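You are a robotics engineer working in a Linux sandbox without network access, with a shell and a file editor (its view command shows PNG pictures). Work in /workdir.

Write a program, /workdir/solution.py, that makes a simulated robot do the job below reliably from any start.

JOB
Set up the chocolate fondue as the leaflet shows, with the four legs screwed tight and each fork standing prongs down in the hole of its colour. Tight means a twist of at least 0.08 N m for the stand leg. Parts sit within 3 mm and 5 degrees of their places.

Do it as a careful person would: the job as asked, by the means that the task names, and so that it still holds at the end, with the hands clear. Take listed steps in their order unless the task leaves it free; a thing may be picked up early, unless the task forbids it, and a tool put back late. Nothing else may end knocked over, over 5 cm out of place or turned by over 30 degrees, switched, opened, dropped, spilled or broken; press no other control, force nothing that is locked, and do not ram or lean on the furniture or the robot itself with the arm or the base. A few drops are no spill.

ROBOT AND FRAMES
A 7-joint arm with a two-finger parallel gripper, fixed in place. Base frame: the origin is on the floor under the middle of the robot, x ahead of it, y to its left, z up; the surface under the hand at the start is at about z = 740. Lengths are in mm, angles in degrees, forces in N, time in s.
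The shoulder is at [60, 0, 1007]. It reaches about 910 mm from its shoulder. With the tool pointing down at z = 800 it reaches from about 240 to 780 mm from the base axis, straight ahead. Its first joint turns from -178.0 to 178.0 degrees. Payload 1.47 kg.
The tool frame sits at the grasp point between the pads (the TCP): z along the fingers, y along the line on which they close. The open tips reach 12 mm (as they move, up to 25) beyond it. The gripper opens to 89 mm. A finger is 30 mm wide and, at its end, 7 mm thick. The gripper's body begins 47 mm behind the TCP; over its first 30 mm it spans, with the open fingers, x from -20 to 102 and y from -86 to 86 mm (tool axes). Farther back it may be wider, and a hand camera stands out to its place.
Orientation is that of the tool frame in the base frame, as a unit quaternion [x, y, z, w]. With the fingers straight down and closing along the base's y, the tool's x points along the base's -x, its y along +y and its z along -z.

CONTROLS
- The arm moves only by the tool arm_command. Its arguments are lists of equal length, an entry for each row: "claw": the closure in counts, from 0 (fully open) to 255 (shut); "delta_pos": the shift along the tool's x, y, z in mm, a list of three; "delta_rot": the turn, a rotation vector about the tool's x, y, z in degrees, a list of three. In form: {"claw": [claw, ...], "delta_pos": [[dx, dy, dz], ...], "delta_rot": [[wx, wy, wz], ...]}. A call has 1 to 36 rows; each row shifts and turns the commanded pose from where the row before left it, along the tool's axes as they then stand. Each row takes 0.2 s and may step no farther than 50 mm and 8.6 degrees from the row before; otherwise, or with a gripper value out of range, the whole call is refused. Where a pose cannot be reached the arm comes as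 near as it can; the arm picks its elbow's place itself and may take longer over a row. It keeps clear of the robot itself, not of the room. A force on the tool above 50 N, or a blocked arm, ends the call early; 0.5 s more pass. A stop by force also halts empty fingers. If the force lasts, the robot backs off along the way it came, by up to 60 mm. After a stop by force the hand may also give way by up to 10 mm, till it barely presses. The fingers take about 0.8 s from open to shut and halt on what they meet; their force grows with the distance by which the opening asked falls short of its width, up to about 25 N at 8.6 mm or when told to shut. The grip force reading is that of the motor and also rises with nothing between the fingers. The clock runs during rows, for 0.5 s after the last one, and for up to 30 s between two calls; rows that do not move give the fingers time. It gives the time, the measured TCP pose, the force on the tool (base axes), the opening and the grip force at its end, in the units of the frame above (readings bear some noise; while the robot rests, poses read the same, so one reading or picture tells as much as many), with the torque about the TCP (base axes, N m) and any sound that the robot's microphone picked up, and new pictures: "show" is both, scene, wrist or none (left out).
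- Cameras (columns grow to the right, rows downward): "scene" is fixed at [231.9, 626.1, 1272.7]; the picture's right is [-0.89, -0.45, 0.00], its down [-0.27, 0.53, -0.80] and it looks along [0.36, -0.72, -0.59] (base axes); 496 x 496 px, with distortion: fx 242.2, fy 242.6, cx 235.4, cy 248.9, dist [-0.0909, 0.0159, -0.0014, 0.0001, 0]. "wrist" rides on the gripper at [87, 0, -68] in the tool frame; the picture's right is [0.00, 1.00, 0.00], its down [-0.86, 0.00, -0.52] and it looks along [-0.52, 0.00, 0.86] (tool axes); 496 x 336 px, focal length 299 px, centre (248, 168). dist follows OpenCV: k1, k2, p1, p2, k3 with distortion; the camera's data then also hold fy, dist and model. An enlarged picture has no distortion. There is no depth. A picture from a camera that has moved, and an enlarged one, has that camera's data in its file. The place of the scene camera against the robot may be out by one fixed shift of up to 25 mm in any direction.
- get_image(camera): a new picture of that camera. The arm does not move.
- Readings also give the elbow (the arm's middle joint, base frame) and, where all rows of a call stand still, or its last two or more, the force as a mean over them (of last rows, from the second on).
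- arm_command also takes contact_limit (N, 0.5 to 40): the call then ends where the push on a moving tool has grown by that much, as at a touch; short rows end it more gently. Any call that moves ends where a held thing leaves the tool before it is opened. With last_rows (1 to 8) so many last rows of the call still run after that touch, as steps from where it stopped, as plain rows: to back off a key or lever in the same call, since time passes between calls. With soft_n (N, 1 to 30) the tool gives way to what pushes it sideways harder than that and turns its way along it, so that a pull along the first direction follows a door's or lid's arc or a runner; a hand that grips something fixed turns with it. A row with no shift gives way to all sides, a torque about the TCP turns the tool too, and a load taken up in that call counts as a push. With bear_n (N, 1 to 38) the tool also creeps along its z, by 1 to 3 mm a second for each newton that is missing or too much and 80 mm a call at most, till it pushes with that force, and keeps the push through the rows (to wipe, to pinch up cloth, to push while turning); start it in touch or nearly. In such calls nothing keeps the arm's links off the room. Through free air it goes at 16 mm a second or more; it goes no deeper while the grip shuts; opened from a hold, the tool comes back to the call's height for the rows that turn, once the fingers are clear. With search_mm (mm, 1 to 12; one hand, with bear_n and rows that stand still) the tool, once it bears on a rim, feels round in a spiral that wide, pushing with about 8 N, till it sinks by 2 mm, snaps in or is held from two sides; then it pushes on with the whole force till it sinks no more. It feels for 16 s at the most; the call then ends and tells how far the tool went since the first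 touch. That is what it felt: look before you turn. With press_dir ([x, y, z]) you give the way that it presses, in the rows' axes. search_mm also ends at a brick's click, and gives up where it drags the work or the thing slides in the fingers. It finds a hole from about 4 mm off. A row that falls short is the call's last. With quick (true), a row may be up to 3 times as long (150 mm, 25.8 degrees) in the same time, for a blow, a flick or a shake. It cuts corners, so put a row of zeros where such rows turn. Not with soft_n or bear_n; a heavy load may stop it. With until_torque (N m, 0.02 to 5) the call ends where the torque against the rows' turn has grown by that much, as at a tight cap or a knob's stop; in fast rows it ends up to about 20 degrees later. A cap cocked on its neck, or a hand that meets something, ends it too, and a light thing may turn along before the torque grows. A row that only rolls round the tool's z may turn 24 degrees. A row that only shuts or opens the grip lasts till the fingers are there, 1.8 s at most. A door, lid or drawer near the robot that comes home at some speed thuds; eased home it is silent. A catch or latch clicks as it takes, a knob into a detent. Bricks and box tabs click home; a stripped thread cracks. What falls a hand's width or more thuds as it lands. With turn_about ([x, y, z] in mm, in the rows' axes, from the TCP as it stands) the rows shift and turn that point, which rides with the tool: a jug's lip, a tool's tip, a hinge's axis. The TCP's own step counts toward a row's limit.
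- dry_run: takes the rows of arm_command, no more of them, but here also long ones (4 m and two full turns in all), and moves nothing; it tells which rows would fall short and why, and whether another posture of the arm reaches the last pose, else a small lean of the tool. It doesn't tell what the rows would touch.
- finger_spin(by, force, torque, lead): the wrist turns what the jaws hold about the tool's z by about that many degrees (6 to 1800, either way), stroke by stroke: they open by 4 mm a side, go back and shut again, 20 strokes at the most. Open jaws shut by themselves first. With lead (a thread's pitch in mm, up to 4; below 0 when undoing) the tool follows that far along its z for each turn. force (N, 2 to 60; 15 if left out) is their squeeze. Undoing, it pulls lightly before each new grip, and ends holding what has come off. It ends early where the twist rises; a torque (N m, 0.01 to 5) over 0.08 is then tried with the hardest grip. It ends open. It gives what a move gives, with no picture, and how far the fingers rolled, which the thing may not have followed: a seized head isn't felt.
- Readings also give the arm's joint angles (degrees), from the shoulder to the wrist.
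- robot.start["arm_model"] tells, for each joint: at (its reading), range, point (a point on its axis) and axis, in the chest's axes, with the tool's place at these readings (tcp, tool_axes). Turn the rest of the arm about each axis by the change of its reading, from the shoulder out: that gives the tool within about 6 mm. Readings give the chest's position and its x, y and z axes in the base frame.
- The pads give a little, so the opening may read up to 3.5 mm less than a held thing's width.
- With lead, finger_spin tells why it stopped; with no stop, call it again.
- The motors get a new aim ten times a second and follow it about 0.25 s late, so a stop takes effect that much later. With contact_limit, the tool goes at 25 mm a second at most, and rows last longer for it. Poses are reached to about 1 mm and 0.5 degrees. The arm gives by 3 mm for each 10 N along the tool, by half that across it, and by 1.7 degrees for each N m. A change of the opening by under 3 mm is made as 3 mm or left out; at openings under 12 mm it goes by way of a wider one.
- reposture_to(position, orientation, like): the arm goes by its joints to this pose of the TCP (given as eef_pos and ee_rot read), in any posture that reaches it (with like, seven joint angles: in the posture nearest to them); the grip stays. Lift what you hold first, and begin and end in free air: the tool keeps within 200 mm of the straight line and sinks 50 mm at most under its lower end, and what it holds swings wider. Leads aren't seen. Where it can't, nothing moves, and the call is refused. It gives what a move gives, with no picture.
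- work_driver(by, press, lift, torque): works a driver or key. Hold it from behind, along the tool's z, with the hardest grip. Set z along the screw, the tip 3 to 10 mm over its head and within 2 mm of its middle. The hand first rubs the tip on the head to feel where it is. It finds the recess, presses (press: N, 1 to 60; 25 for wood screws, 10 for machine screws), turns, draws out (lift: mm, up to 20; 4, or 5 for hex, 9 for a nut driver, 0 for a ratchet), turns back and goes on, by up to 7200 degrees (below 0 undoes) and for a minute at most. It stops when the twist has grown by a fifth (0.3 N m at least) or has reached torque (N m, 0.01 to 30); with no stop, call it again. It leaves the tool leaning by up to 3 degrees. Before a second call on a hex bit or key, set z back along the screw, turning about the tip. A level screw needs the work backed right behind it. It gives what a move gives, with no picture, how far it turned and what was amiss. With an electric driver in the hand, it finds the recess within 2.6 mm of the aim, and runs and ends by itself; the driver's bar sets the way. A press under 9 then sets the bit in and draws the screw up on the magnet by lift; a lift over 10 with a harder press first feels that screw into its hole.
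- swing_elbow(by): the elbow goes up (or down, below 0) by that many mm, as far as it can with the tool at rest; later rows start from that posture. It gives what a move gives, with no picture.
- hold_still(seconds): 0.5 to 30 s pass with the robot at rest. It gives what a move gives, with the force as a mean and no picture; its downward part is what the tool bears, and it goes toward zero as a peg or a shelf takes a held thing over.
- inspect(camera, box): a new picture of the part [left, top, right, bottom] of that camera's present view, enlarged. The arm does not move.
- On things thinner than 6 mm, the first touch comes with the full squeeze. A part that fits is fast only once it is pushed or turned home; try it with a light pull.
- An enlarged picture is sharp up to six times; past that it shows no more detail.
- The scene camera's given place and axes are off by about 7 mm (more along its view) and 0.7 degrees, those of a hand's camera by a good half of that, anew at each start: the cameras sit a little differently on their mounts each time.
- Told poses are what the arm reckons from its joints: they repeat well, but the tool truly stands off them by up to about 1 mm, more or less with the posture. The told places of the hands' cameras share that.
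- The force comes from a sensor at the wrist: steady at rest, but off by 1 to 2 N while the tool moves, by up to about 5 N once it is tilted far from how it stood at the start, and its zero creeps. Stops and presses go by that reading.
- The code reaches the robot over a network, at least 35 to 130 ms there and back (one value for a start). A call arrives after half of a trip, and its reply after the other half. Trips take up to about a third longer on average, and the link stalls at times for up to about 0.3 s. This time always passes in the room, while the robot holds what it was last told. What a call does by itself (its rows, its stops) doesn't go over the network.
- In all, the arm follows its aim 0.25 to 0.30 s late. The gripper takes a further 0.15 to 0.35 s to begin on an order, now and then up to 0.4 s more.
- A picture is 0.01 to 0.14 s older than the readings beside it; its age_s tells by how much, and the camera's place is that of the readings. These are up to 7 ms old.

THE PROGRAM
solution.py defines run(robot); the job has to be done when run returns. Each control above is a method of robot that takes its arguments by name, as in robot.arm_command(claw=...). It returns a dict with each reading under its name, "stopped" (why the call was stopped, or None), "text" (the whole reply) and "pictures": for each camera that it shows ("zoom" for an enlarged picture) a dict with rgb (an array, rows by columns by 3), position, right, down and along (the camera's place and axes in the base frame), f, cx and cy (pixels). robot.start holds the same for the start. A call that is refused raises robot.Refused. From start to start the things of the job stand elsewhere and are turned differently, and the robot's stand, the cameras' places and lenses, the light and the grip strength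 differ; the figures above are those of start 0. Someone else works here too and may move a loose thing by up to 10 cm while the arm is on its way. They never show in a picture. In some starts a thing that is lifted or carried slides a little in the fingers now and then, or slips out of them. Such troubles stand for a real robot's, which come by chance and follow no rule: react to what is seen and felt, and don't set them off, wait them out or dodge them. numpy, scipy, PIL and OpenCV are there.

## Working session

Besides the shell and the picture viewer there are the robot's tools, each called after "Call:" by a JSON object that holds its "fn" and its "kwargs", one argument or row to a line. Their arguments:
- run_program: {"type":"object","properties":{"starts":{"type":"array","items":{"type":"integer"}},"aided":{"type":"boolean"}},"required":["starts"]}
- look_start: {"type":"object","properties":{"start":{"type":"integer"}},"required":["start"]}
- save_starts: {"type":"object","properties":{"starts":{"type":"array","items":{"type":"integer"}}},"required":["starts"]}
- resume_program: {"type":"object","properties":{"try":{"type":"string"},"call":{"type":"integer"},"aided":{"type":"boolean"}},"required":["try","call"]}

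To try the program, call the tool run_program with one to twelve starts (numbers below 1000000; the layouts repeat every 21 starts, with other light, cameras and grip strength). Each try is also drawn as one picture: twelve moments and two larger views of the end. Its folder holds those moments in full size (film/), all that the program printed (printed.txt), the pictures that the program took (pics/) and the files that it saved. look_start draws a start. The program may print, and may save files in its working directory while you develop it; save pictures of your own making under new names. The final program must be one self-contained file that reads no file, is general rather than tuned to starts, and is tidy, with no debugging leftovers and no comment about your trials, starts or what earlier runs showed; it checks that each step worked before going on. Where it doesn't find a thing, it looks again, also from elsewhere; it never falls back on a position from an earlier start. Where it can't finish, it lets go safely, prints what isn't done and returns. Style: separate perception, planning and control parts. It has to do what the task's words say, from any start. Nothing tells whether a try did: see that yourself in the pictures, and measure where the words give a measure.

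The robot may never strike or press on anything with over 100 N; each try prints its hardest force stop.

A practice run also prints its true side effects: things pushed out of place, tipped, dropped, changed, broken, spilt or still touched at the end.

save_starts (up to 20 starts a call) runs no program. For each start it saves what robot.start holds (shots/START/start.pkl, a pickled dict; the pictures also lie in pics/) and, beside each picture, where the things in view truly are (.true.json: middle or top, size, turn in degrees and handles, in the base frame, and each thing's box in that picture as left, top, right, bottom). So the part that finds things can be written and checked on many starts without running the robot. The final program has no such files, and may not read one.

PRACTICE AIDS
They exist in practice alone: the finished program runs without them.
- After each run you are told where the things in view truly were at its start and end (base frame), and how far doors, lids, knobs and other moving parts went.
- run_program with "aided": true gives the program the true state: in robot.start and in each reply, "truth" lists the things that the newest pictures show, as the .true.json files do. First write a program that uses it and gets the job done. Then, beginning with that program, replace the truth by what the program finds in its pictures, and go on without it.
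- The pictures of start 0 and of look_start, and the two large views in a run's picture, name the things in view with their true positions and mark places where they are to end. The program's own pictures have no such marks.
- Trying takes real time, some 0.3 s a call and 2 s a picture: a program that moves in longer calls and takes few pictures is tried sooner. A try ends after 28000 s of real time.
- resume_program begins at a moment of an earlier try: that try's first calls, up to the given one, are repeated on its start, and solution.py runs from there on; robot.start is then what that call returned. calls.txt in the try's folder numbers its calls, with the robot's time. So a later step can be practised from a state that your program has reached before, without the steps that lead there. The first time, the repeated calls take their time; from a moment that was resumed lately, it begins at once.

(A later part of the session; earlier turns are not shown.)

```bash
cd /workdir && cat src/27_strays.py src/37_grasp.py
```

```text
# ======================================================================================
# Perception: parts that have fallen and may lie any way
# ======================================================================================

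FLOORS = TABLE + np.array([0, SEAT_FLOOR, BOARD_TOP])
POT_GRIP = Outline().sides((8, 58), (9.0, 11.5), 16, POT_HANDLE).end(64, 7, True, at=POT_HANDLE)


@dataclass
class Fall:
    """How to scan for a fallen part."""

    cue: Outline            # edges that look the same however it is spun about its axis
    pivot: float            # where on its axis they are
    patches: list
    tilts: tuple

    def poses(self, height, tilt):
        """The ways in which the part may lie at this tilt, with its pivot at this height."""
        yaws = np.arange(0, 360, 360.0 if not tilt else 5.0 if min(self.tilts) else 18.0)
        return shift(z=height) @ turn(Z, yaws) @ turn(Y, tilt) @ shift(z=-self.pivot)


def core(height):
    return Z * height + 7 * np.vstack([np.eye(3), -np.eye(3)])


TILTS = (0, 20, 32, 44, 56, 70, 88)
FALLS = {LEG: Fall(LEG.outline, 40, LEG.patches, (90,)),
         FORK: Fall(HANDLE_CUE, 135, HANDLE_PATCH, (90,)),
         HOLDER: Fall(HOLDER.outline, 14, [(core(8), is_yellowish)], TILTS[:4]),
         TEA_LIGHT: Fall(TEA_LIGHT.outline, 16, [(core(16), is_plain)], TILTS[:5]),
         RING: Fall(RING.outline, 13, RING.patches, TILTS[:5]),
         POT: Fall(POT_MOUTH, 61, POT.patches[:1], TILTS[:6]),
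         LID: Fall(LID.outline, 8, LID.patches, TILTS[:5]),
         DISH: Fall(DISH.outline, 28, DISH.patches[:1], TILTS)}


def has_tint(colour):
    return lambda rgb: is_dyed(rgb) & (np.linalg.norm(tint(rgb) - tint(colour), axis=-1) < 0.6)


def lie_alike(kind, a, b):
    """Whether a part's axis lies about the same at both poses."""
    return np.linalg.norm(apply(a, kind.box * Z) - apply(b, kind.box * Z), axis=1).max() < 8


def in_depth(views, kind, start):
    """The pose that looks like start in the first view, and fits the others as well."""
    fall = FALLS[kind]
    pivot = apply(start, fall.pivot * Z)
    sight = unit(pivot - views[0].eye)
    hinge = unit(np.cross(sight, start[:3, 2] + 0.001 * X))
    if kind.is_rod:
        rise, swing = grid(np.arange(4, 150, 3.0) + TABLE - pivot[2], span(45, 5))
    else:
        rise, swing = grid(span(24, 3), span(120, 6))
    poses = pose(position=np.outer(rise / sight[2], sight) + pivot) @ turn(hinge, swing) @ shift(*-pivot) @ start
    poses = poses[kind.is_rod | (angle_between(poses[:, :3, 2], Z) < max(fall.tilts) + 12)]
    at = best_of(views, fall.cue, poses, 1.5 if kind.is_rod else 2.0)
    along, yaw = grid(span(24, 2), (0, 180))
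    poses = at @ shift(z=fall.pivot + along) @ turn(X, yaw) @ shift(z=-fall.pivot)
    return poses[np.argmax(merit(views, kind, poses, 1.5))] if kind.is_rod else at


def meeting_point(eyes, points, weights):
    """Where the lines of sight from these eyes to these points come nearest to each other."""
    sights = unit(points - eyes)
    across = weights[:, None, None] * (np.eye(3) - sights[:, :, None] * sights[:, None]) + 0.002 * np.eye(3)
    return np.linalg.solve(across.sum(0), (across @ points[..., None]).sum(0))[:, 0]


def handle_match(view, poses):
    """How well a view shows the handle of a pot at these poses."""
    spots, test = POT.patches[-1]
    return score([view], POT_GRIP, poses, 1.0, least=1) * test(sample(view.rgb, view.project(apply(poses, spots)))).mean(-1)


def fit_freely(views, kind, at, paces, tilts=(0, -1, 1, -2, 2)):
    """The likeness and the pose of a part that lies near this pose, shifted and tilted in any way.

    It is placed in each view by itself, since the arm stands a little off its told poses.
    """
    pivot, eyes = FALLS[kind].pivot, np.array([view.eye for view in views])
    outline = POT_MOUTH if kind is POT else kind.outline_at(at)
    back = shift(z=-pivot)
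    lever = np.linalg.norm(outline.edges(back, 1e5 * X)[0], axis=1).max()
    rotation, spots = pose(at[:3, :3]), np.tile(apply(at, pivot * Z), (len(views), 1))
    for pace in paces:
        rolls, pitches = np.degrees(2 * pace / lever) * np.array(grid(tilts, tilts))
        offsets = np.column_stack(grid(span(2, 1), span(2, 1))) * pace
        for _ in range(3):
            turned = rotation @ turn(X, rolls) @ turn(Y, pitches)
            places = [spot + offsets @ view.camera[:3, :2].T for view, spot in zip(views, spots)]
            matches = np.array([score([view], outline, pose(position=place) @ turned[:, None] @ back, 0.4 + 0.8 * pace)
                                for view, place in zip(views, places)])
            best = np.argmax(matches.max(2).sum(0))
            rotation, spots = turned[best], np.array([p[m.argmax()] for p, m in zip(places, matches[:, best])])
            if not best:
                break
        middle = meeting_point(eyes, spots, np.maximum(matches[:, best].max(1), 0) ** 2)
        sights = unit(spots - eyes)
        spots = eyes + sights * dot(middle - eyes, sights)[:, None]
    poses = shift(*spots.T) @ rotation @ back
    if kind is POT:
        spins = turn(Z, np.arange(0, 360, 1.5))
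        poses = poses @ spins[np.argmax(sum(handle_match(view, at @ spins) for view, at in zip(views, poses)))]
    sure = [merit([view], kind, at, 0.5 + paces[-1]) for view, at in zip(views, poses)]
    return float(np.mean(sure / (1 + np.sum((spots - middle) ** 2, 1) / 25))), shift(*middle - spots[0]) @ poses[0]


def fallen_parts(views, kind, scene, heights, colour=None):
    """(likeness, pose) for the ways in which a fallen part that the first view shows may lie, the surest first."""
    fall, starts, kept = FALLS[kind], [], []
    patches = fall.patches if colour is None else [(fall.patches[0][0], has_tint(colour))]
    for height, tilt in itertools.product(TABLE + np.array((25,) if kind.is_rod else heights), fall.tilts):
        starts += scan(views[0], fall.cue, patches, fall.poses(height, tilt), height, 0.1, depth=99)[:30 if kind.is_rod else 3]
    if kind.is_rod:
        starts = [(merit(views[:1], kind, at, 1.5), at) for at in (first_guess(views[:1], kind, t) for _, t in starts)]
    found = [in_depth(views, kind, start) for _, start in surest(starts)[:10 if kind.is_rod else 40]]
    for _, at in surest((merit(views, kind, at, 1.5), at) for at in found if scene.could_rest(kind, at, 9)):
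        if not any(lie_alike(kind, at, other) for other in kept):
            kept.append(at)
    return surest(fit_freely(views, kind, at, (1.5, 0.7)) for at in kept[:8])


def identified(views, kind, start, scene):
    """The likeness of a part near start in close views from different sides, and that part as it lies."""
    paces = (1, 0.5, 0.25)
    starts = [start] if kind.is_rod and upright(start) else [start, in_depth(views, kind, start)]
    sure, at = surest(fit_freely(views, kind, t, paces) for t in starts)[0]
    pivot = apply(at, FALLS[kind].pivot * Z)
    part = Part(kind, at, colour_of(views[0], kind, at), scene.floor_under(pivot), askew=not kind.is_rod)
    for floor in FLOORS if upright(at) and kind is not FORK else ():
        if abs(floor + FALLS[kind].pivot - pivot[2]) < 9:
            better, level = fit_freely(views, kind, frame(Z, at[:3, 0], np.r_[pivot[:2], floor]), paces, tilts=(0,))
            if better > 0.92 * sure and abs(level[2, 3] - floor) < 3:
                sure, part = max(sure, better), Part(kind, shift(z=floor - level[2, 3]) @ level, part.colour, floor,
                                                     askew=floor > TABLE and kind is RING)
    return sure * scene.could_rest(kind, part.at, 7), part


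def leads(views, kind, scene, colour, aim=None):
    """Poses at which a missing part may lie, the likeliest first.

    The views look down side by side or else all at the point `aim`, the first from straight above.
    """
    def fitting(finds):
        finds = [(sure, at) for sure, at in finds if sure > 0.12
                 and (colour is None or any(has_tint(colour)(colour_of(view, kind, at)) for view in views))]
        return surest((sure * (1 if aim is None else np.exp(-np.linalg.norm((apply(at, kind.middle) - aim)[:2]) / 500)), at)
                      for sure, at in finds)

    scanned = views if aim is None or kind is LEG else views[:1]
    usual = [(sure, part.at) for sure, part in find_parts(scanned, kind, scene, FLOORS[::2], 0.12)]
    yield from (at for sure, at in fitting(usual)[:2] if sure > 0.35)
    others = [on_seat(views, FORK, scene.board @ shift(x, y, FORK_FOOT))[::-1] for x, y in HOLES if kind is FORK]
    for view in views if aim is None else views[:1]:
        nearest = sorted(views, key=lambda other: np.linalg.norm(other.eye - view.eye))[:3 if aim is None else 4]
        others += fallen_parts(nearest, kind, scene, (15, 45) if aim is None else (15, 45, 80, 120, 155), colour)
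    yield from (at for _, at in fitting(usual + others))


# ======================================================================================
# Planning: grasps and transfers
# ======================================================================================

APPROACH = 70.0         # how far from a part the hand stops to look at it
ANY_SPIN = np.arange(0, 360, 15.0)
LEANS = (0, 8, -8, 16, -16, 25, -25, 35, -35)


@dataclass(eq=False)
class Grasp:
    hold: np.ndarray        # the tool's pose in the part's frame
    width: float            # of the part between the pads
    opening: float          # with which the fingers come
    cost: float
    skew: np.ndarray = field(default_factory=pose)      # how the closing fingers turn the part

    def entry(self, at):
        return at @ self.skew @ self.hold


def grasps_from_above(width, room, tip_height, bite, radius=0.0, leans=LEANS, cost=0.0):
    """Grasps on an upright part, across its middle or, with a radius, on its wall.

    The pads cover `bite` of it, and their lowest corner stays at tip_height.
    """
    for yaw, lean, flip in itertools.product(ANY_SPIN, leans, (0, 180) if radius else (0,)):
        sine, cosine = abs(np.sin(np.radians(lean))), np.cos(np.radians(lean))
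        centre = turn(Z, yaw) @ shift(0, radius, tip_height + bite) @ turn(Z, flip) @ turn(Y, lean) @ DOWN
        beyond = (bite - 15 * sine) / cosine
        if beyond > 3:
            yield Grasp(backed(centre, tip_depth(width) - beyond), width, width + room, cost + 1.5 * abs(lean))


def grasps_on_rod(part, width, ways, best_height, cost=0.0, room=12.0):
    """Grasps on a rod that lies, where it is this wide.

    Each way gives the height on the rod, how the tool leans along it, how it is rolled about it
    and how skew it comes to it.
    """
    axis = np.outer(span(40, 0.5), Z)
    wider = part.kind.surface[np.abs(part.kind.surface[:, 1]) > width / 2 + 0.5]

    def on_pads(tips, points):
        local = apply(inverse(tips), points)
        return points[(np.abs(local[:, 0]) < 15) & (local[:, 2] < 0)]

    for (height, lean, roll, skew), flip in itertools.product(ways, (0, 180)):
        below = min(apply(part.at, height * Z)[2] - part.floor - 1.6, 11)
        opening = width + room + 0.6 * abs(skew)
        turned = pose(about(2, roll) @ about(1, 90 + lean) @ about(2, flip))
        corner = 15 * abs(turned[0, 0]) + (opening / 2 + 7) * abs(turned[0, 1])
        tips = turned @ shift(z=(below - corner) / turned[0, 2])
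        cover = tips[0, 3] / np.cos(np.radians(roll)) + 15 * abs(np.sin(np.radians(lean)))
        if cover > 2.5:
            tips = shift(z=height - on_pads(tips, axis)[:, 2].mean()) @ tips
            if not len(on_pads(tips, wider)):
                more = abs(roll) + 3 * abs(skew) + 10 * max(6 - cover, 0) + 0.5 * abs(height - best_height)
                yield Grasp(backed(tips, tip_depth(width)), width, opening, cost + more,
                            shift(z=height) @ turn(X, skew) @ shift(z=-height))


def odd_grasps(part):
    """Many more grasps on a leg or a fork that lies where the usual ones can't be made: skew, or with little room."""
    if not part.kind.is_rod or upright(part.at):
        return []
    width, heights = (16, (20, 66)) if part.kind is LEG else (12, (106, 164))
    ways = np.random.default_rng(0).uniform([heights[0], -60, -18, -45], [heights[1], 60, 18, 45], (12000, 4))
    return [*grasps_on_rod(part, width, ways, np.mean(heights)),
            *grasps_on_rod(part, width, ways[:3000] * [1, 1, 2.2, 0], np.mean(heights), cost=30, room=6.0)]


def grasps_for(part):
    kind, ways = part.kind, itertools.product
    leans = LEANS + (45, -45, 55, -55) * (not upright(part.at))
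    if kind is FORK and upright(part.at):
        return [*grasps_from_above(12, 12, 140, 26)]
    if kind is FORK:
        return [replace(grasp, cost=grasp.cost + 40 * (grasp.hold[2, 0] < 0))       # best with the camera at the handle's end
                for grasp in grasps_on_rod(part, 12, ways([125], span(48, 6), span(30, 7.5), [0]), 125)]
    if kind is LEG and not upright(part.at):
        return [*grasps_on_rod(part, 16, ways([55, 63, 34], span(50, 10), span(12, 6), [0]), 55),
                *grasps_on_rod(part, 16, ways([50, 62, 38], span(50, 10), span(8, 8), (-35, -20, 20, 35)), 50),
                *grasps_on_rod(part, 22.4, ways([5], span(56, 8), span(8, 8), [0]), 5, cost=90)]
    if kind is LEG:
        return [*grasps_from_above(16, 14, 47, 22, leans=(0, 15, -15, 30, -30, 45, -45))]
    if kind is HOLDER:
        return [*grasps_from_above(47, 14, 8, 7.6)]
    if kind is TEA_LIGHT:
        return [*grasps_from_above(38.4, 14, 11.5, 6.5)]
    if kind is RING:
        return [*grasps_from_above(27, 14, 3, 10.5, 54.5)]
    if kind is POT:
        return [*grasps_from_above(8, 16, 34, 28, 49.5, leans)]
    if kind is LID:
        return [*grasps_from_above(26, 16, 25, 16, leans=leans)]
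    return [*grasps_from_above(55.4, 14, 15, 17, leans=leans), *grasps_from_above(8, 14, 15, 17, 23.7, leans, 15)]


def spun(at, spins=ANY_SPIN):
    """The poses that a part has when it is turned about its own axis."""
    return list(at @ turn(Z, np.asarray(spins, float)))


def free_spots(scene, part, count=3):
    """Roomy places on the table within easy reach, for putting a part down."""
    points = scene.obstacles(without=part)[::5, :2]
    radius, bearing = grid(np.arange(340, 640, 20.0), bearing_of(scene.board[:3, 3]) + span(66, 3))
    spots = radius[:, None] * direction(bearing) + SHOULDER * [1, 1, 0]
    room = cKDTree(points).query(spots[:, :2])[0]
    cost = 0.25 * np.abs(radius - 480) + 0.05 * np.linalg.norm(spots[:, :2] - part.middle[:2], axis=1) - np.minimum(room, 100)
    chosen = []
    for spot in spots[np.argsort(cost)]:
        on_mat = apply(inverse(scene.board), spot)[1] > MAT_END + 60
        if on_mat and scene.is_open(spot, 45) and all(np.linalg.norm(spot - other) > 70 for other in chosen):
            chosen.append(spot)
            if len(chosen) == count:
                break
    return chosen


def resting_places(scene, part, rest, headings=(0,)):
    """Poses in which the part rests on the table in this way, turned by these angles from the robot's bearing."""
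    points = cKDTree(scene.obstacles(without=part))
    centred = shift(*-apply(rest, part.kind.middle)[:2]) @ rest
    places = [shift(*spot) @ turn(Z, bearing_of(spot) + angle) @ centred
              for spot in free_spots(scene, part, 5) for angle in headings]
    rooms = [points.query(apply(at, part.kind.surface[::7]), distance_upper_bound=40)[0].min() for at in places]
    ends = [apply(at, np.outer(part.kind.box[:, 2], Z)) for at in places]
    return [at for at, room, both in zip(places, rooms, ends) if room > 15 and scene.is_open(both, 25).all()]


@dataclass
class Transfer:
    grasp: Grasp
    posture: np.ndarray     # of the arm as it comes to the part
    target: np.ndarray      # the part's pose at the end
    cost: float


class Planner:
    """Chooses how to take one part and how to put it down."""

    def __init__(self, scene, part):
        self.scene, self.part, self.points = scene, part, scene.obstacles(without=part)
        self.tree, self.stances, self.failed = cKDTree(self.points), {}, scene.failed_grasps

    def stance(self, tool, opening, rise):
        """The cost and posture of a tool that comes down by rise and leaves along its axis."""
        key = (*np.round(tool[:3].ravel(), 2), opening, rise)
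        if key not in self.stances:
            self.stances[key] = self.rate(tool, opening, rise)
        return self.stances[key]

    def rate(self, tool, opening, rise):
        boxes = hand_boxes(opening)
        found = postures(tool) if lowest(tool, boxes) > 0.8 else []
        if not len(found):
            return np.inf, None
        near = self.points[self.tree.query_ball_point(backed(tool, 90)[:3, 3], 220)]
        ways = ([backed(tool, length) for length in np.linspace(0, APPROACH, 4)]
                + [shift(z=height) @ tool for height in np.arange(rise, 0, -25)])
        room = 10.0
        for way in ways:
            room = gap(near, way, boxes, room)
            if room < 1.2 or lowest(way, boxes) < 0.8:
                return np.inf, None
        for joints in found[np.argsort(strain(found))][:60:6]:
            if arm_is_clear(self.points[::7], joints):
                wrist = chain(joints)[1][4] - SHOULDER
                stretch = max(np.linalg.norm(wrist + way[:3, 3] - tool[:3, 3]) for way in ways) - FULL_STRETCH
                return (strain(joints) + 0.6 * (10 - room) ** 2 + 2 * max(25 - lowest(tool, BODY_BOXES), 0)
                        + 2 * max(stretch + 20, 0)), joints
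        return np.inf, None

    def picks(self, grasps):
        """(cost, grasp, posture) for the grasps that can be made, the best first."""
        own, found, best = self.part.points, [], np.inf
        for grasp in sorted(grasps, key=lambda g: g.cost):
            if grasp.cost > best + 60:
                break
            tool = grasp.entry(self.part.at)
            cost, joints = self.stance(tool, grasp.opening, 0)
            if joints is not None and gap(own, tool, hand_boxes(grasp.opening), 3) > 2:
                cost += sum(40 for other in self.failed if is_near(tool, other, 15, 20))
                found.append((cost + grasp.cost, grasp, joints))
                best = min(best, found[-1][0])
        return sorted(found, key=lambda pick: pick[0])

    def placings(self, grasp, start, targets, rise):
        """(cost, target) for the targets at which a part that is held so can be put down."""
        for target in targets:
            tips = lowest(target @ grasp.hold, finger_boxes(grasp.width))
            target = shift(z=np.clip(1 - tips, 0, 8 * (not upright(target)))) @ target
            tool = target @ grasp.hold
            arc = turn(Z, bearing_of(tool[:3, 3]) - bearing_of(start[:3, 3]))
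            cost = self.stance(tool, grasp.width + RELEASE, rise)[0]
            if cost < np.inf:
                cost += 0.15 * np.linalg.norm(rotation_vector(inverse(arc @ start) @ tool))
                yield cost + 60 * (self.part.kind is LEG and not upright(target)), target

    def strain_below(self, joints, tool, rise):
        """The worst strain as the arm goes down by rise to this pose and then away; infinite if it can't."""
        path = track(joints, steps(shift(z=rise + 0.1) @ tool, tool, 20, 7) + steps(tool, backed(tool, APPROACH), 20, 7))
        return strain(np.array(path)).max() if path and all(arm_is_clear(self.points[::7], q) for q in path) else np.inf

    def carry(self, grasp, start, joints, target, rise):
        """The route that brings the held part to `rise` above the target, and the worst strain from there on.

        None if there is no route, or if the arm can't go on down and away from its end.
        """
        tool = target @ grasp.hold
        route = find_route(start, joints, shift(z=rise) @ tool, self.points, hand_boxes(grasp.width),
                           load_boxes(self.part.kind, grasp.hold))
        worst = self.strain_below(route[1], tool, rise) if route else np.inf
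        return (route[0], worst) if worst < np.inf else None

    def carry_low(self, grasp, start, joints, target, rise, limit):
        """A route to the same end that hugs the table; None if there is none within this limit of strain."""
        kind, hand, goal = self.part.kind, hand_boxes(grasp.width), shift(z=rise) @ target @ grasp.hold
        hull = np.vstack([box_points(np.eye(4), *box, 22) for box in hand])
        load = apply(inverse(grasp.hold), kind.surface[::len(kind.surface) // 150])
        for across in low_routes(Terrain(self.scene, self.points), start, goal, hull, load):
            up, down = steps(start, across[0], 20, 7), steps(across[-1], goal, 20, 7)
            route = up + across + across[-1:] + down + [goal]
            path = track(joints, route)
            if (path and all(gap(self.points, tool, hand, 2) > 0.5 for tool in up + down)
                    and all(gap(self.points, tool, hand, 7) >= 7 for tool in across)
                    and all(arm_is_clear(self.points[::7], q) for q in path[::-2])
                    and self.strain_below(path[-1], target @ grasp.hold, rise) < limit):
                return route
        return None

    def transfer(self, grasps, targets, rise, limit=np.inf):
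        """The best way to move the part to one of the targets; None if there is none within the limit of cost."""
        options, bound, best = [], limit, None
        for cost, grasp, joints in self.picks(grasps):
            if cost > bound or len(options) > 600:
                break
            for more, target in self.placings(grasp, grasp.entry(self.part.at), targets, rise):
                options.append(Transfer(grasp, joints, target, cost + more))
                bound = min(bound, cost + more + 40)
        for plan in sorted(options, key=lambda option: option.cost)[:40]:
            if plan.cost >= (best.cost if best else limit):
                break
            start = plan.grasp.entry(self.part.at)
            reached = track(plan.posture, steps(start, backed(start, APPROACH), 20, 7))
            carried = reached and self.carry(plan.grasp, start, plan.posture, plan.target, rise)
            if carried:
                plan = replace(plan, posture=reached[-1], cost=plan.cost + 0.5 * max(carried[1] - 60, 0))
                best = plan if best is None or plan.cost < best.cost else best
        return best


def low_views(scene, part):
    """Poses of the tool from which the camera sees under a part's rim, from different sides, the easiest first."""
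    planner, options = Planner(scene, part), []
    for offset, slant, roll in itertools.product(span(120, 20), (62, 55), (180, 0)):
        tool = looking_at(part.middle, 270, bearing_of(part.middle) + offset, slant, roll)
        cost = planner.stance(tool, FULL_OPENING, 0)[0]
        sight = np.linspace(part.middle, apply(tool, CAMERA_IN_TOOL[:3, 3]), 12)[3:]
        if cost < np.inf and lowest(tool, hand_boxes(FULL_OPENING)) > 40:
            options.append((cost + 62 - slant + max(35 - planner.tree.query(sight)[0].min(), 0), offset, tool))
    chosen = []
    for _, offset, tool in sorted(options, key=lambda option: option[0]):
        if all(abs(offset - other) > 30 for other, _ in chosen):
            chosen.append((offset, tool))
    return [tool for _, tool in chosen]
```

```bash
cd /workdir && ls runs | tail -30 && grep -h "PROBE lid" runs/025*/log.txt runs/026*/log.txt 2>/dev/null | cut -c13-130 | head -60
```

```text
024_start145
024_start147
024_start148
024_start149
024_start150
024_start151
025_start1001
025_start1002
025_start1003
025_start1004
025_start123
025_start124
025_start152
025_start153
025_start154
025_start3003
025_start3004
025_start3005
026_start2001
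026_start2002
026_start2003
026_start2004
026_start2005
026_start2006
026_start2007
026_start2008
026_start2009
026_start2010
026_start2011
026_start2012
PROBE lid (0, 0) [-0.3 -1.   2.1] True F [0.1 0.  1.9] at [-48.2  55.8]
PROBE lid (1, 0) [ 0.6 -0.3  2.3] False F [0.  0.4 0.8] at [-28.1 -53.4]
PROBE lid (-1, 0) [-0.2  0.5  2. ] False F [0.  0.3 2.5] at [ 60.8 -24.5]
PROBE lid (0, 1) [-0.4  0.5  2.1] False F [-0.3 -0.1  0.6] at [72.8 23.2]
PROBE lid (0, -1) [ 0.8 -0.   2.1] False F [-1.   0.4  1.3] at [36.9  4.9]
PROBE lid (2, 0) [2.  0.4 7.6] True F [-0.2  0.1 -0.1] at [101.5 -30. ]
PROBE lid (-2, 0) [-1.5 -0.3  2.2] True F [0.4 0.  1.6] at [-41.3  35.3]
PROBE lid (0, 2) [0.7 3.1 8.5] True F [ 0.4 -0.5  1.6] at [-66.4  45. ]
PROBE lid (0, -2) [ 0.7 -1.2  2.2] False F [0.6 0.9 3.3] at [-18.9 -46.7]
PROBE lid (3.5, 0) [3.7 0.3 9. ] True F [-0.4 -0.2  1.7] at [55.9 -7.8]
PROBE lid (-3.5, 0) [-3.8 -0.5  8. ] True F [ 0.7 -0.5  0.9] at [-66.   71.5]
PROBE lid (0, 3.5) [0.6 3.7 8.9] True F [ 0.5 -0.1  2. ] at [-46.2  40.6]
PROBE lid (0, -3.5) [-0.  -3.2  7.9] True F [0.1 1.3 0.8] at [-60.  -86.5]
PROBE lid (0, 0) [-0.8  0.3  6.5] True F [-0.9  0.2  0.7] at [  6.9 -17.3]
PROBE lid (0, 0) [-0.4  0.4  1.6] True F [ 0.1 -0.1  1.4] at [  7.3 -41.1]
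PROBE lid (1, 0) [0.8 0.2 5.7] True F [-0.7 -0.3  1.4] at [15.4  2.1]
PROBE lid (-1, 0) [-1.4 -0.5  1.4] True F [0.5 0.6 0.7] at [-126.  -160.2]
PROBE lid (0, 1) [-0.   1.1  6.9] True F [-0.2  0.4  0.1] at [  60.  -141.6]
PROBE lid (0, -1) [-0.   0.2  2.6] False F [ 0.1 -0.6 -0.2] at [ -9.1 262.6]
PROBE lid (2, 0) [2.  0.2 6.9] True F [-1.5 -0.1  1.3] at [118.   33.1]
PROBE lid (-2, 0) [-2.2 -0.6  5.4] True F [ 0.2 -0.1  0.1] at [-101.3   50. ]
PROBE lid (0, 2) [-0.1  1.4  6.8] True F [ 0.  -0.3  0.8] at [-28.3  55.2]
PROBE lid (0, -2) [-0.5 -1.5  5.6] True F [-1.5  0.7 -0.4] at [117.4 -70.6]
PROBE lid (3.5, 0) [3.3 0.2 8.5] True F [-0.7 -0.4  1.1] at [148.1  62.7]
PROBE lid (-3.5, 0) [-2.1 -0.3  5.8] True F [1.1 0.  1.2] at [-42.2 -10.1]
PROBE lid (0, 3.5) [0.3 3.5 8.4] True F [ 0.5 -0.4  2. ] at [-51.1  58.7]
PROBE lid (0, -3.5) [-0.2 -3.3  6.2] True F [0.1 1.3 1.8] at [ -6.3 -44.7]
PROBE lid (0, 0) [-0.1  0.3  5.9] True F [-0.8  0.2  1.2] at [ -2.1 -43.7]
PROBE lid (0, 0) [-0.  -0.5  7.2] True F [-0.2 -0.1  0.1] at [-39.8  29.9]
PROBE lid (1, 0) [0.8 0.6 7.7] True F [ 0.  -0.1 -0.1] at [-0.2 50.1]
PROBE lid (-1, 0) [-1.  -0.2  5.9] True F [-1.4  0.6  1.4] at [100.9 -43.5]
PROBE lid (0, 1) [-0.   0.9  6.2] True F [-0.6  0.4  0.8] at [113.1 -75.6]
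PROBE lid (0, -1) [-0.1 -0.9  8. ] True F [0.2 0.  0.5] at [-59.1  -0.6]
PROBE lid (2, 0) [ 3.4 -0.5  7.7] True F [-0.4  0.3  1.6] at [ 57.  -10.1]
PROBE lid (-2, 0) [-1.   1.1  1.6] False F [-0.2  0.   0.1] at [20.1 -0.2]
PROBE lid (0, 2) [-0.5  1.   6. ] True F [-1.2  0.   1.4] at [65.2 13.6]
PROBE lid (0, -2) [-0.4 -1.8  7. ] True F [-1.1  0.7  1.4] at [ 68.8 -18.6]
PROBE lid (3.5, 0) [3.5 0.1 7.9] True F [ 0.1 -0.2  1.4] at [ 4.4 20.7]
PROBE lid (-3.5, 0) [-3.5  0.4  1.3] False F [ 0.8 -0.2  1.1] at [-99.   99.2]
PROBE lid (0, 3.5) [0.2 3.  8. ] True F [-0.3  0.5  2.1] at [41.1  6.6]
PROBE lid (0, -3.5) [ 0.2 -3.9  7.5] True F [ 0.6 -0.2  1.8] at [-54.9  -0.4]
PROBE lid (0, 0) [ 0.7 -0.3  7.9] True F [ 0.  -0.1  1.6] at [38.3 14.8]
PROBE lid (0, 0) [ 0.3 -0.4  2.2] False F [-0.1 -0.2  0.7] at [150.2 -43.1]
PROBE lid (1, 0) [ 0.5 -0.2  2.3] True F [ 0.4 -0.1  1.4] at [ -6.2 -31.9]
PROBE lid (-1, 0) [-0.9 -0.5  2.3] True F [-0.4  0.1  1.6] at [ 43.8 -15.2]
PROBE lid (0, 1) [0.3 0.1 2.1] False F [0.1 0.1 1. ] at [-54.5  15.6]
PROBE lid (0, -1) [-0.4 -0.8  2.1] False F [ 0.2 -0.5  0.8] at [-74.2 105.6]
PROBE lid (2, 0) [ 1.7 -0.3  7.5] True F [-1.2  0.3  1.3] at [ 29.5 -18.3]
PROBE lid (-2, 0) [-2.  -0.8  2.6] True F [0.3 0.3 0.3] at [-68.5 -48.7]
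PROBE lid (0, 2) [-0.2  1.2  7.3] True F [-0.5 -0.5  1.1] at [ 31.4 -23.1]
PROBE lid (0, -2) [-0.2 -1.1  2.2] True F [0.2 0.6 1.4] at [-35.  -20.3]
PROBE lid (3.5, 0) [4.4 0.2 8.7] True F [ 0.  -0.1  1.5] at [33.2 50.4]
PROBE lid (-3.5, 0) [-3.5  0.4  8. ] True F [0.7 0.7 0.8] at [-66.6 -42. ]
PROBE lid (0, 3.5) [-0.4  3.6  8.6] True F [-0.1 -0.3  0.9] at [ 61.2 -16.8]
PROBE lid (0, -3.5) [ 0.8 -3.6  8.8] True F [0.  0.2 1.8] at [  5.8 -38.2]
PROBE lid (0, 0) [ 0.2 -0.3  2.2] True F [-0.2  0.3  1.7] at [ 17.8 -13.9]
```

```bash
cd /workdir && cat src/25_board.py
```

```text
# ======================================================================================
# Perception: the board, the camera's calibration and the furniture
# ======================================================================================


def board_outline():
    outline = Outline()
    hx, hy = BOARD_HALF
    for side in (1, -1):
        outline.line([-hx + 8, side * hy, BOARD_TOP - 1], [BLOCK_X[0] - 10, side * hy, BOARD_TOP - 1], 14)
    outline.line([-hx, -hy + 8, BOARD_TOP - 1], [-hx, hy - 8, BOARD_TOP - 1], 30)
    outline.line([hx, -50, BOARD_TOP - 1], [hx, 50, BOARD_TOP - 1], 10)
    outline.rim(BOARD_TOP - 0.5, 25.0, 24)
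    for x, y in DISH_SEATS:
        outline.rim(BOARD_TOP - 0.5, 28.8, 20, shift(x, y))
    for x, y in HOLES:
        outline.rim(BLOCK_TOP, 11.0, 16, shift(x, y))
    return outline


def board_marks():
    """The board's sharpest edges: the rings round the holes, the stud tips and the middle seat."""
    outline = Outline().rim(BOARD_TOP - 0.3, 25.2, 48)
    for x, y in HOLES:
        outline.rim(BLOCK_TOP, 10.95, 28, shift(x, y)).rim(BLOCK_TOP, 6.0, 14, shift(x, y))
    for x, y in STUDS:
        outline.rim(STUD_TOP, 2.05, 8, shift(x, y))
    return outline


def board_signs():
    """The marks, and the dish seats: some of these show wherever a part is put on the board."""
    outline = board_marks()
    for x, y in DISH_SEATS:
        outline.rim(BOARD_TOP - 0.3, 28.6, 48, shift(x, y))
    return outline


BOARD_OUTLINE, BOARD_MARKS, BOARD_SIGNS = board_outline(), board_marks(), board_signs()
LANDMARKS = np.array([[x, y, height] for places, height in ((HOLES, BLOCK_TOP), (STUDS, STUD_TOP), (DISH_SEATS, BOARD_TOP))
                      for x, y in places])


def find_board(view):
    """The board's rough pose if this view shows it, else None."""
    found = scan(view, BOARD_OUTLINE, [], turn(Z, np.arange(0, 360, 3.0)) @ STANDING, TABLE + BOARD_TOP, 0.15, 2.5)[:4]
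    found = [t @ turn(Z, half) for _, t in found for half in (0, 180)]
    found = [best_of([view], BOARD_OUTLINE, around(t, span(8, 2), span(8, 2), span(3, 1)), 2) for t in found]
    merits = [score([view], BOARD_OUTLINE, t, 2, least=0.8) for t in found]
    return found[np.argmax(merits)] if found and max(merits) > 0.3 else None


def calibrate(views, outline, mount, board, limit):
    """Better values for the correction of the camera's told pose and for the board's pose.

    The outline is found in each view by itself, within limit of where it should be. Then both
    are chosen so that the views agree. A shift of a whole view counts less than a misfit within
    it, since the arm stands a little off its told pose.
    """
    def alone(view):
        middle = outline.rows[outline.in_picture(board, view)[3], :3].mean(0)
        at = board
        for reach, blur in ((limit, limit / 5), (limit / 4, limit / 10)):
            poses = around(at, span(reach, blur), span(reach, blur), span(limit / 6, 1), middle)
            at = best_of([view], outline, (shift(z=span(limit, limit / 2))[:, None] @ poses).reshape(-1, 4, 4), blur)
        return fit([view], outline, at, [2, 2, 4, 0.5, 0.5, 0.5], reaches=limit / np.array([4, 6, 8]))

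    def mismatch(scaled):
        parameters, misses = scaled * spread, [scaled]
        for view, marks, uv in finds:
            at = view.camera @ inverse(view.told @ mount @ nudge(parameters[:6])) @ board @ nudge(parameters[6:])
            miss = (view.project(apply(at, marks)) - uv) * view.depth(board[:3, 3]) / view.f
            misses += [(miss - miss.mean(0)).ravel() / 0.25, miss.mean(0) / 0.4]
        return np.concatenate(misses)

    spread, finds = np.array([4, 4, 8, 0.5, 0.5, 0.5, 10, 10, 0.4, 0, 0, 2]), []
    board = shift(z=TABLE - board[2, 3]) @ board
    for view in views:
        view.mount(mount)
        if outline.in_picture(board, view)[3].sum() > 60:
            at = alone(view)
            marks = LANDMARKS[view.sees(view.project(apply(at, LANDMARKS)))]
            finds.append((view, marks, view.project(apply(at, marks))))
    solved = least_squares(mismatch, np.zeros(12), loss="soft_l1", f_scale=1.5).x * spread
    return mount @ nudge(solved[:6]), board @ nudge(solved[6:])


def track_board(view, board):
    """The board's pose as a view from near by shows it; None if it is not there any more."""
    seen = BOARD_SIGNS.in_picture(board, view)[3].sum()
    if seen < 50:
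        return board
    near = best_of([view], BOARD_SIGNS, around(board, span(5, 1), span(5, 1), span(1.5 * (seen > 300), 0.5)), 1.0)
    if score([view], BOARD_SIGNS, near, 1.0, least=0) < score([view], BOARD_SIGNS, board, 1.0, least=0) + 0.08:
        near = board
    near = fit([view], BOARD_SIGNS, near, [0.3, 0.3, 0, 0, 0, 0.03], reaches=(1.5, 1.0))
    return near if score([view], BOARD_SIGNS, near, 1.0, least=0) > 0.2 else None


def hole_colours(views, board):
    """The colour of the ring round each fork hole."""
    ring = 8.5 * direction(np.arange(0, 360, 20.0))
    return [np.median(np.vstack([v.colours(apply(board, ring + [x, y, BLOCK_TOP])) for v in views]), axis=0)
            for x, y in HOLES]


def tint(rgb):
    """A colour's hue as a unit vector, which shrinks to nothing for white: the same in any light."""
    red, green, blue = np.moveaxis(np.sqrt(rgb / np.maximum(rgb.max(-1, keepdims=True), 1)), -1, 0)
    chroma = np.stack([red - (green + blue) / 2, 0.866 * (green - blue)], -1)
    return chroma / np.maximum(np.linalg.norm(chroma, axis=-1, keepdims=True), 0.15)


def fork_for(hole, forks, colours):
    """Which of the forks belongs in this hole, given the colours of all holes; None if none does."""
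    unlike = np.array([[np.linalg.norm(tint(fork.colour) - tint(colour)) for colour in colours] for fork in forks])
    pairs = zip(*linear_sum_assignment(unlike.reshape(-1, len(colours)) ** 2))
    return next((forks[i] for i, j in pairs if j == hole and unlike[i, j] < 0.8), None)


@dataclass
class Fixture:
    """Something that stands beside the board and has to be kept clear of."""

    outline: Outline
    near: tuple             # where to look for it, in the board's frame
    boxes: list             # (pose, low corner, high corner) in its own frame


LEAN = turn(Y, 30)
LEAFLET = Fixture(
    Outline().line([0, -205, 4], [0, 205, 4], 30).line([5, 212, 13], [60, 212, 108], 10)
    .line([5, -212, 13], [60, -212, 108], 10),
    (120, 260), [(shift(), [0, -215, 0], [300, 215, 5]), (LEAN, [-2, -215, 0], [2, 215, 305])])
CARD_STAND = Fixture(
    Outline().line([0, -205, 3], [0, 205, 3], 30).line([5, 210, 3], [60, 210, 3], 8).line([5, -210, 3], [60, -210, 3], 8),
    (230, -170), [(shift(), [0, -215, 0], [200, 900, 5]), (shift(), [12, -215, 0], [22, 215, 270])])
TUBE_RACK = Fixture(
    Outline().line([5, 0, 30], [125, 0, 30], 14).line([0, 5, 30], [0, 120, 30], 10).line([130, 5, 30], [130, 120, 30], 10),
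    (-140, 480), [(shift(), [-5, -5, 0], [135, 300, 36]), (shift(), [10, 15, 0], [130, 300, 165])])
TABLE_EDGE = Fixture(
    Outline().line([0, -350, 0], [0, 350, 0], 40),
    (-320, 0), [(shift(), [-500, -900, -40], [0, 900, -30])])
FIXTURES = [LEAFLET, CARD_STAND, TUBE_RACK, TABLE_EDGE]

BOARD_BOXES = [(shift(), [-BOARD_HALF[0], -BOARD_HALF[1], 0], [*BOARD_HALF, BOARD_TOP]),
               (shift(), [BLOCK_X[0], BLOCK_Y[0], BOARD_TOP], [BLOCK_X[1], BLOCK_Y[1], BLOCK_TOP]),
               (shift(), [BLOCK_X[0], -BLOCK_Y[1], BOARD_TOP], [BLOCK_X[1], -BLOCK_Y[0], BLOCK_TOP]),
               *((shift(x, y), [-2.5, -2.5, BOARD_TOP], [2.5, 2.5, STUD_TOP]) for x, y in STUDS)]
RACK_BOXES = [(shift(), [38, -28, 0], [160, 28, 9]), (shift(), [38, -28, 0], [48, 28, 27]),
              (shift(), [150, -28, 0], [160, 28, 27])]


def find_fixture(views, fixture, board):
    at = board @ shift(*fixture.near)
    for along, across, yaws, blur in ((span(50, 3), span(48, 8), span(4, 2), 4), (span(4, 1), span(30, 2), span(2, 1), 2)):
        dx, dy, yaw = grid(along, across, yaws)
        at = best_of(views, fixture.outline, at @ shift(dx, dy) @ turn(Z, yaw), blur)
    return at


# ======================================================================================
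# Perception: the scene as it is known
# ======================================================================================


def box_points(at, low, high, pitch=None):
    """Points on the top and the sides of a box; large boxes get fewer."""
    size = np.subtract(high, low)
    pitch = pitch or (4 if size.max() < 200 else 8 if size.max() < 800 else 200)
    x, y, z = grid(*(np.linspace(a, b, int((b - a) / pitch) + 2) for a, b in zip(low, high)))
    outside = np.isin(x, (low[0], high[0])) | np.isin(y, (low[1], high[1])) | (z == high[2])
    return apply(at, np.column_stack([x, y, z])[outside])


@dataclass(eq=False)
class Part:
    kind: Kind
    at: np.ndarray
    colour: np.ndarray = None
    floor: float = TABLE    # the height of what it rests on while it is loose
    askew: bool = False     # whether it lies so that it has to be set on the table before it can go in
    placed: bool = False
    moves: int = 0          # how often it was put down on the table to be taken anew
    keyed: bool = False     # whether it is known how a ring's sockets are turned

    @property
    def middle(self):
        return apply(self.at, self.kind.middle)

    @property
    def points(self):
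        return apply(self.at, self.kind.surface)


def overlap(a, b):
    """Whether two parts would be in each other's way; the large ones overhang their feet, and rods may cross."""
    if np.linalg.norm(a.middle - b.middle) > 200 or {a.kind, b.kind} == {LEG, FORK}:
        return False
    cores = [apply(p.at, np.outer(np.linspace(0.1, 0.9, 25) * p.kind.box[1, 2], Z))[:, :2] for p in (a, b)]
    radii = [min(p.kind.box[1, 1], 8 if p.kind is LEG else 99) for p in (a, b)]
    return np.linalg.norm(cores[0][:, None] - cores[1], axis=-1).min() < sum(radii) - (14 if max(radii) > 40 else 3)


def footprint(at, boxes):
    """What a fixed thing covers of the table: that is its first box."""
    return inverse(at), np.array(boxes[0][1:])[:, :2]


class Scene:
    """The board, the fixtures and the parts."""

    BOARD_POINTS = np.vstack([box_points(*box) for box in BOARD_BOXES])

    def __init__(self, board):
        self.board, self.hole_colours = board, None
        self.parts, self.footprints, self.racks, self.solid = [], [], [], np.zeros((0, 3))
        self.failed_grasps = []

    def add_boxes(self, at, boxes):
        self.solid = np.vstack([self.solid] + [box_points(at @ t, low, high) for t, low, high in boxes])
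        (self.racks if boxes is RACK_BOXES else self.footprints).append(footprint(at, boxes))

    def add(self, part):
        self.parts.append(part)
        if part.kind is FORK and abs(part.middle[2] - part.floor - FORK_REST_HEIGHT) < 3:
            self.add_boxes(shift(*part.at[:2, 3], TABLE) @ turn(Z, heading(part.at[:3, 2])), RACK_BOXES)

    def move_board(self, board):
        for part in self.parts:
            if part.placed:
                part.at = board @ inverse(self.board) @ part.at
        self.board = board

    def is_open(self, points, margin, racks=True):
        """Whether these points lie over the bare table, this far from its edge and all fixed things."""
        result = True
        for back, (low, high) in [footprint(self.board, BOARD_BOXES)] + self.footprints + (self.racks if racks else []):
            local = apply(back, points)[..., :2]
            result &= ~np.all((local > low - margin) & (local < high + margin), axis=-1)
        return result

    def has_room_for(self, part, shares=(0.2, 0.7)):
        """Whether a loose part can lie so, judging by the points at these shares of its length."""
        spots = apply(part.at, np.outer(shares, part.kind.box[1, 2] * Z))
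        if part.floor > TABLE:
            supported = np.all(np.abs(apply(inverse(self.board), spots)[:, :2]) < BOARD_HALF)
        else:
            racked = part.kind is FORK and spots[0, 2] > TABLE + FORK_REST_HEIGHT - 3
            supported = self.is_open(spots, 6, not racked).all()
        return (supported and np.linalg.norm((part.middle - SHOULDER)[:2]) < 930
                and not any(overlap(part, other) for other in self.parts))

    def floor_under(self, point):
        """The height of the highest thing below and round this point."""
        offsets = self.obstacles() - point
        below = offsets[(np.linalg.norm(offsets[:, :2], axis=1) < 14) & (offsets[:, 2] < -3), 2]
        return max(point[2] + below.max(initial=-np.inf), TABLE)

    def could_rest(self, kind, at, play):
        """Whether a part at this pose would be borne by something, and not sunk into the table or the board."""
        points = apply(at, kind.surface[::3])
        over_board = np.all(np.abs(apply(inverse(self.board), points)[:, :2]) < np.subtract(BOARD_HALF, play), axis=1)
        above = (points[:, 2] - TABLE - (BOARD_TOP - 6) * over_board).min()
        return above > -play and (above < play + 6 * over_board.any()
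                                  or cKDTree(points).query(self.obstacles(), distance_upper_bound=play + 3)[0].min() < np.inf)

    def obstacles(self, without=None):
        return np.vstack([self.solid, apply(self.board, self.BOARD_POINTS)]
                         + [p.points for p in self.parts if p is not without])

    def lacks(self, kind):
        return kind.count - sum(p.kind is kind for p in self.parts)

    def loose(self, kind):
        return [p for p in self.parts if p.kind is kind and not p.placed]


def find_parts(views, kind, scene, floors=(TABLE,), least=0.15):
    """(likeness, part) for further parts of this kind that the views show resting at these heights, the surest first."""
    found = []
    for view, rest, floor in itertools.product(views, kind.rests, floors):
        if floor > TABLE and rest.pose is IN_RACK:
            continue
        poses = turn(Z, np.asarray(rest.yaws, float)) @ shift(z=floor - TABLE) @ rest.pose
        starts = scan(view, rest.cue or kind.outline_at(poses), rest.patches or kind.patches, poses, floor + rest.height, 0.12)
        for start in [at for _, at in starts if scene.has_room_for(Part(kind, at, floor=floor), [0.7])][:3 + 2 * kind.count]:
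            at = first_guess([view], kind, start)
            if merit([view], kind, at, 1.5) > 0.5 * least:
                at = settle([view], kind, at, 1.5 if upright(at) else 3)
                sureness = vouched(views, kind, at) if kind is FORK else likeness([view], kind, at)
                usual = rest is kind.rests[0] and floor == TABLE
                found.append((sureness * (1 if usual else 0.75), Part(kind, at, colour_of(view, kind, at), floor)))
    kept = []
    for sureness, part in surest(found):
        if sureness > least and scene.has_room_for(part) and not any(overlap(part, other) for _, other in kept):
            kept.append((sureness, part))
    return kept
```

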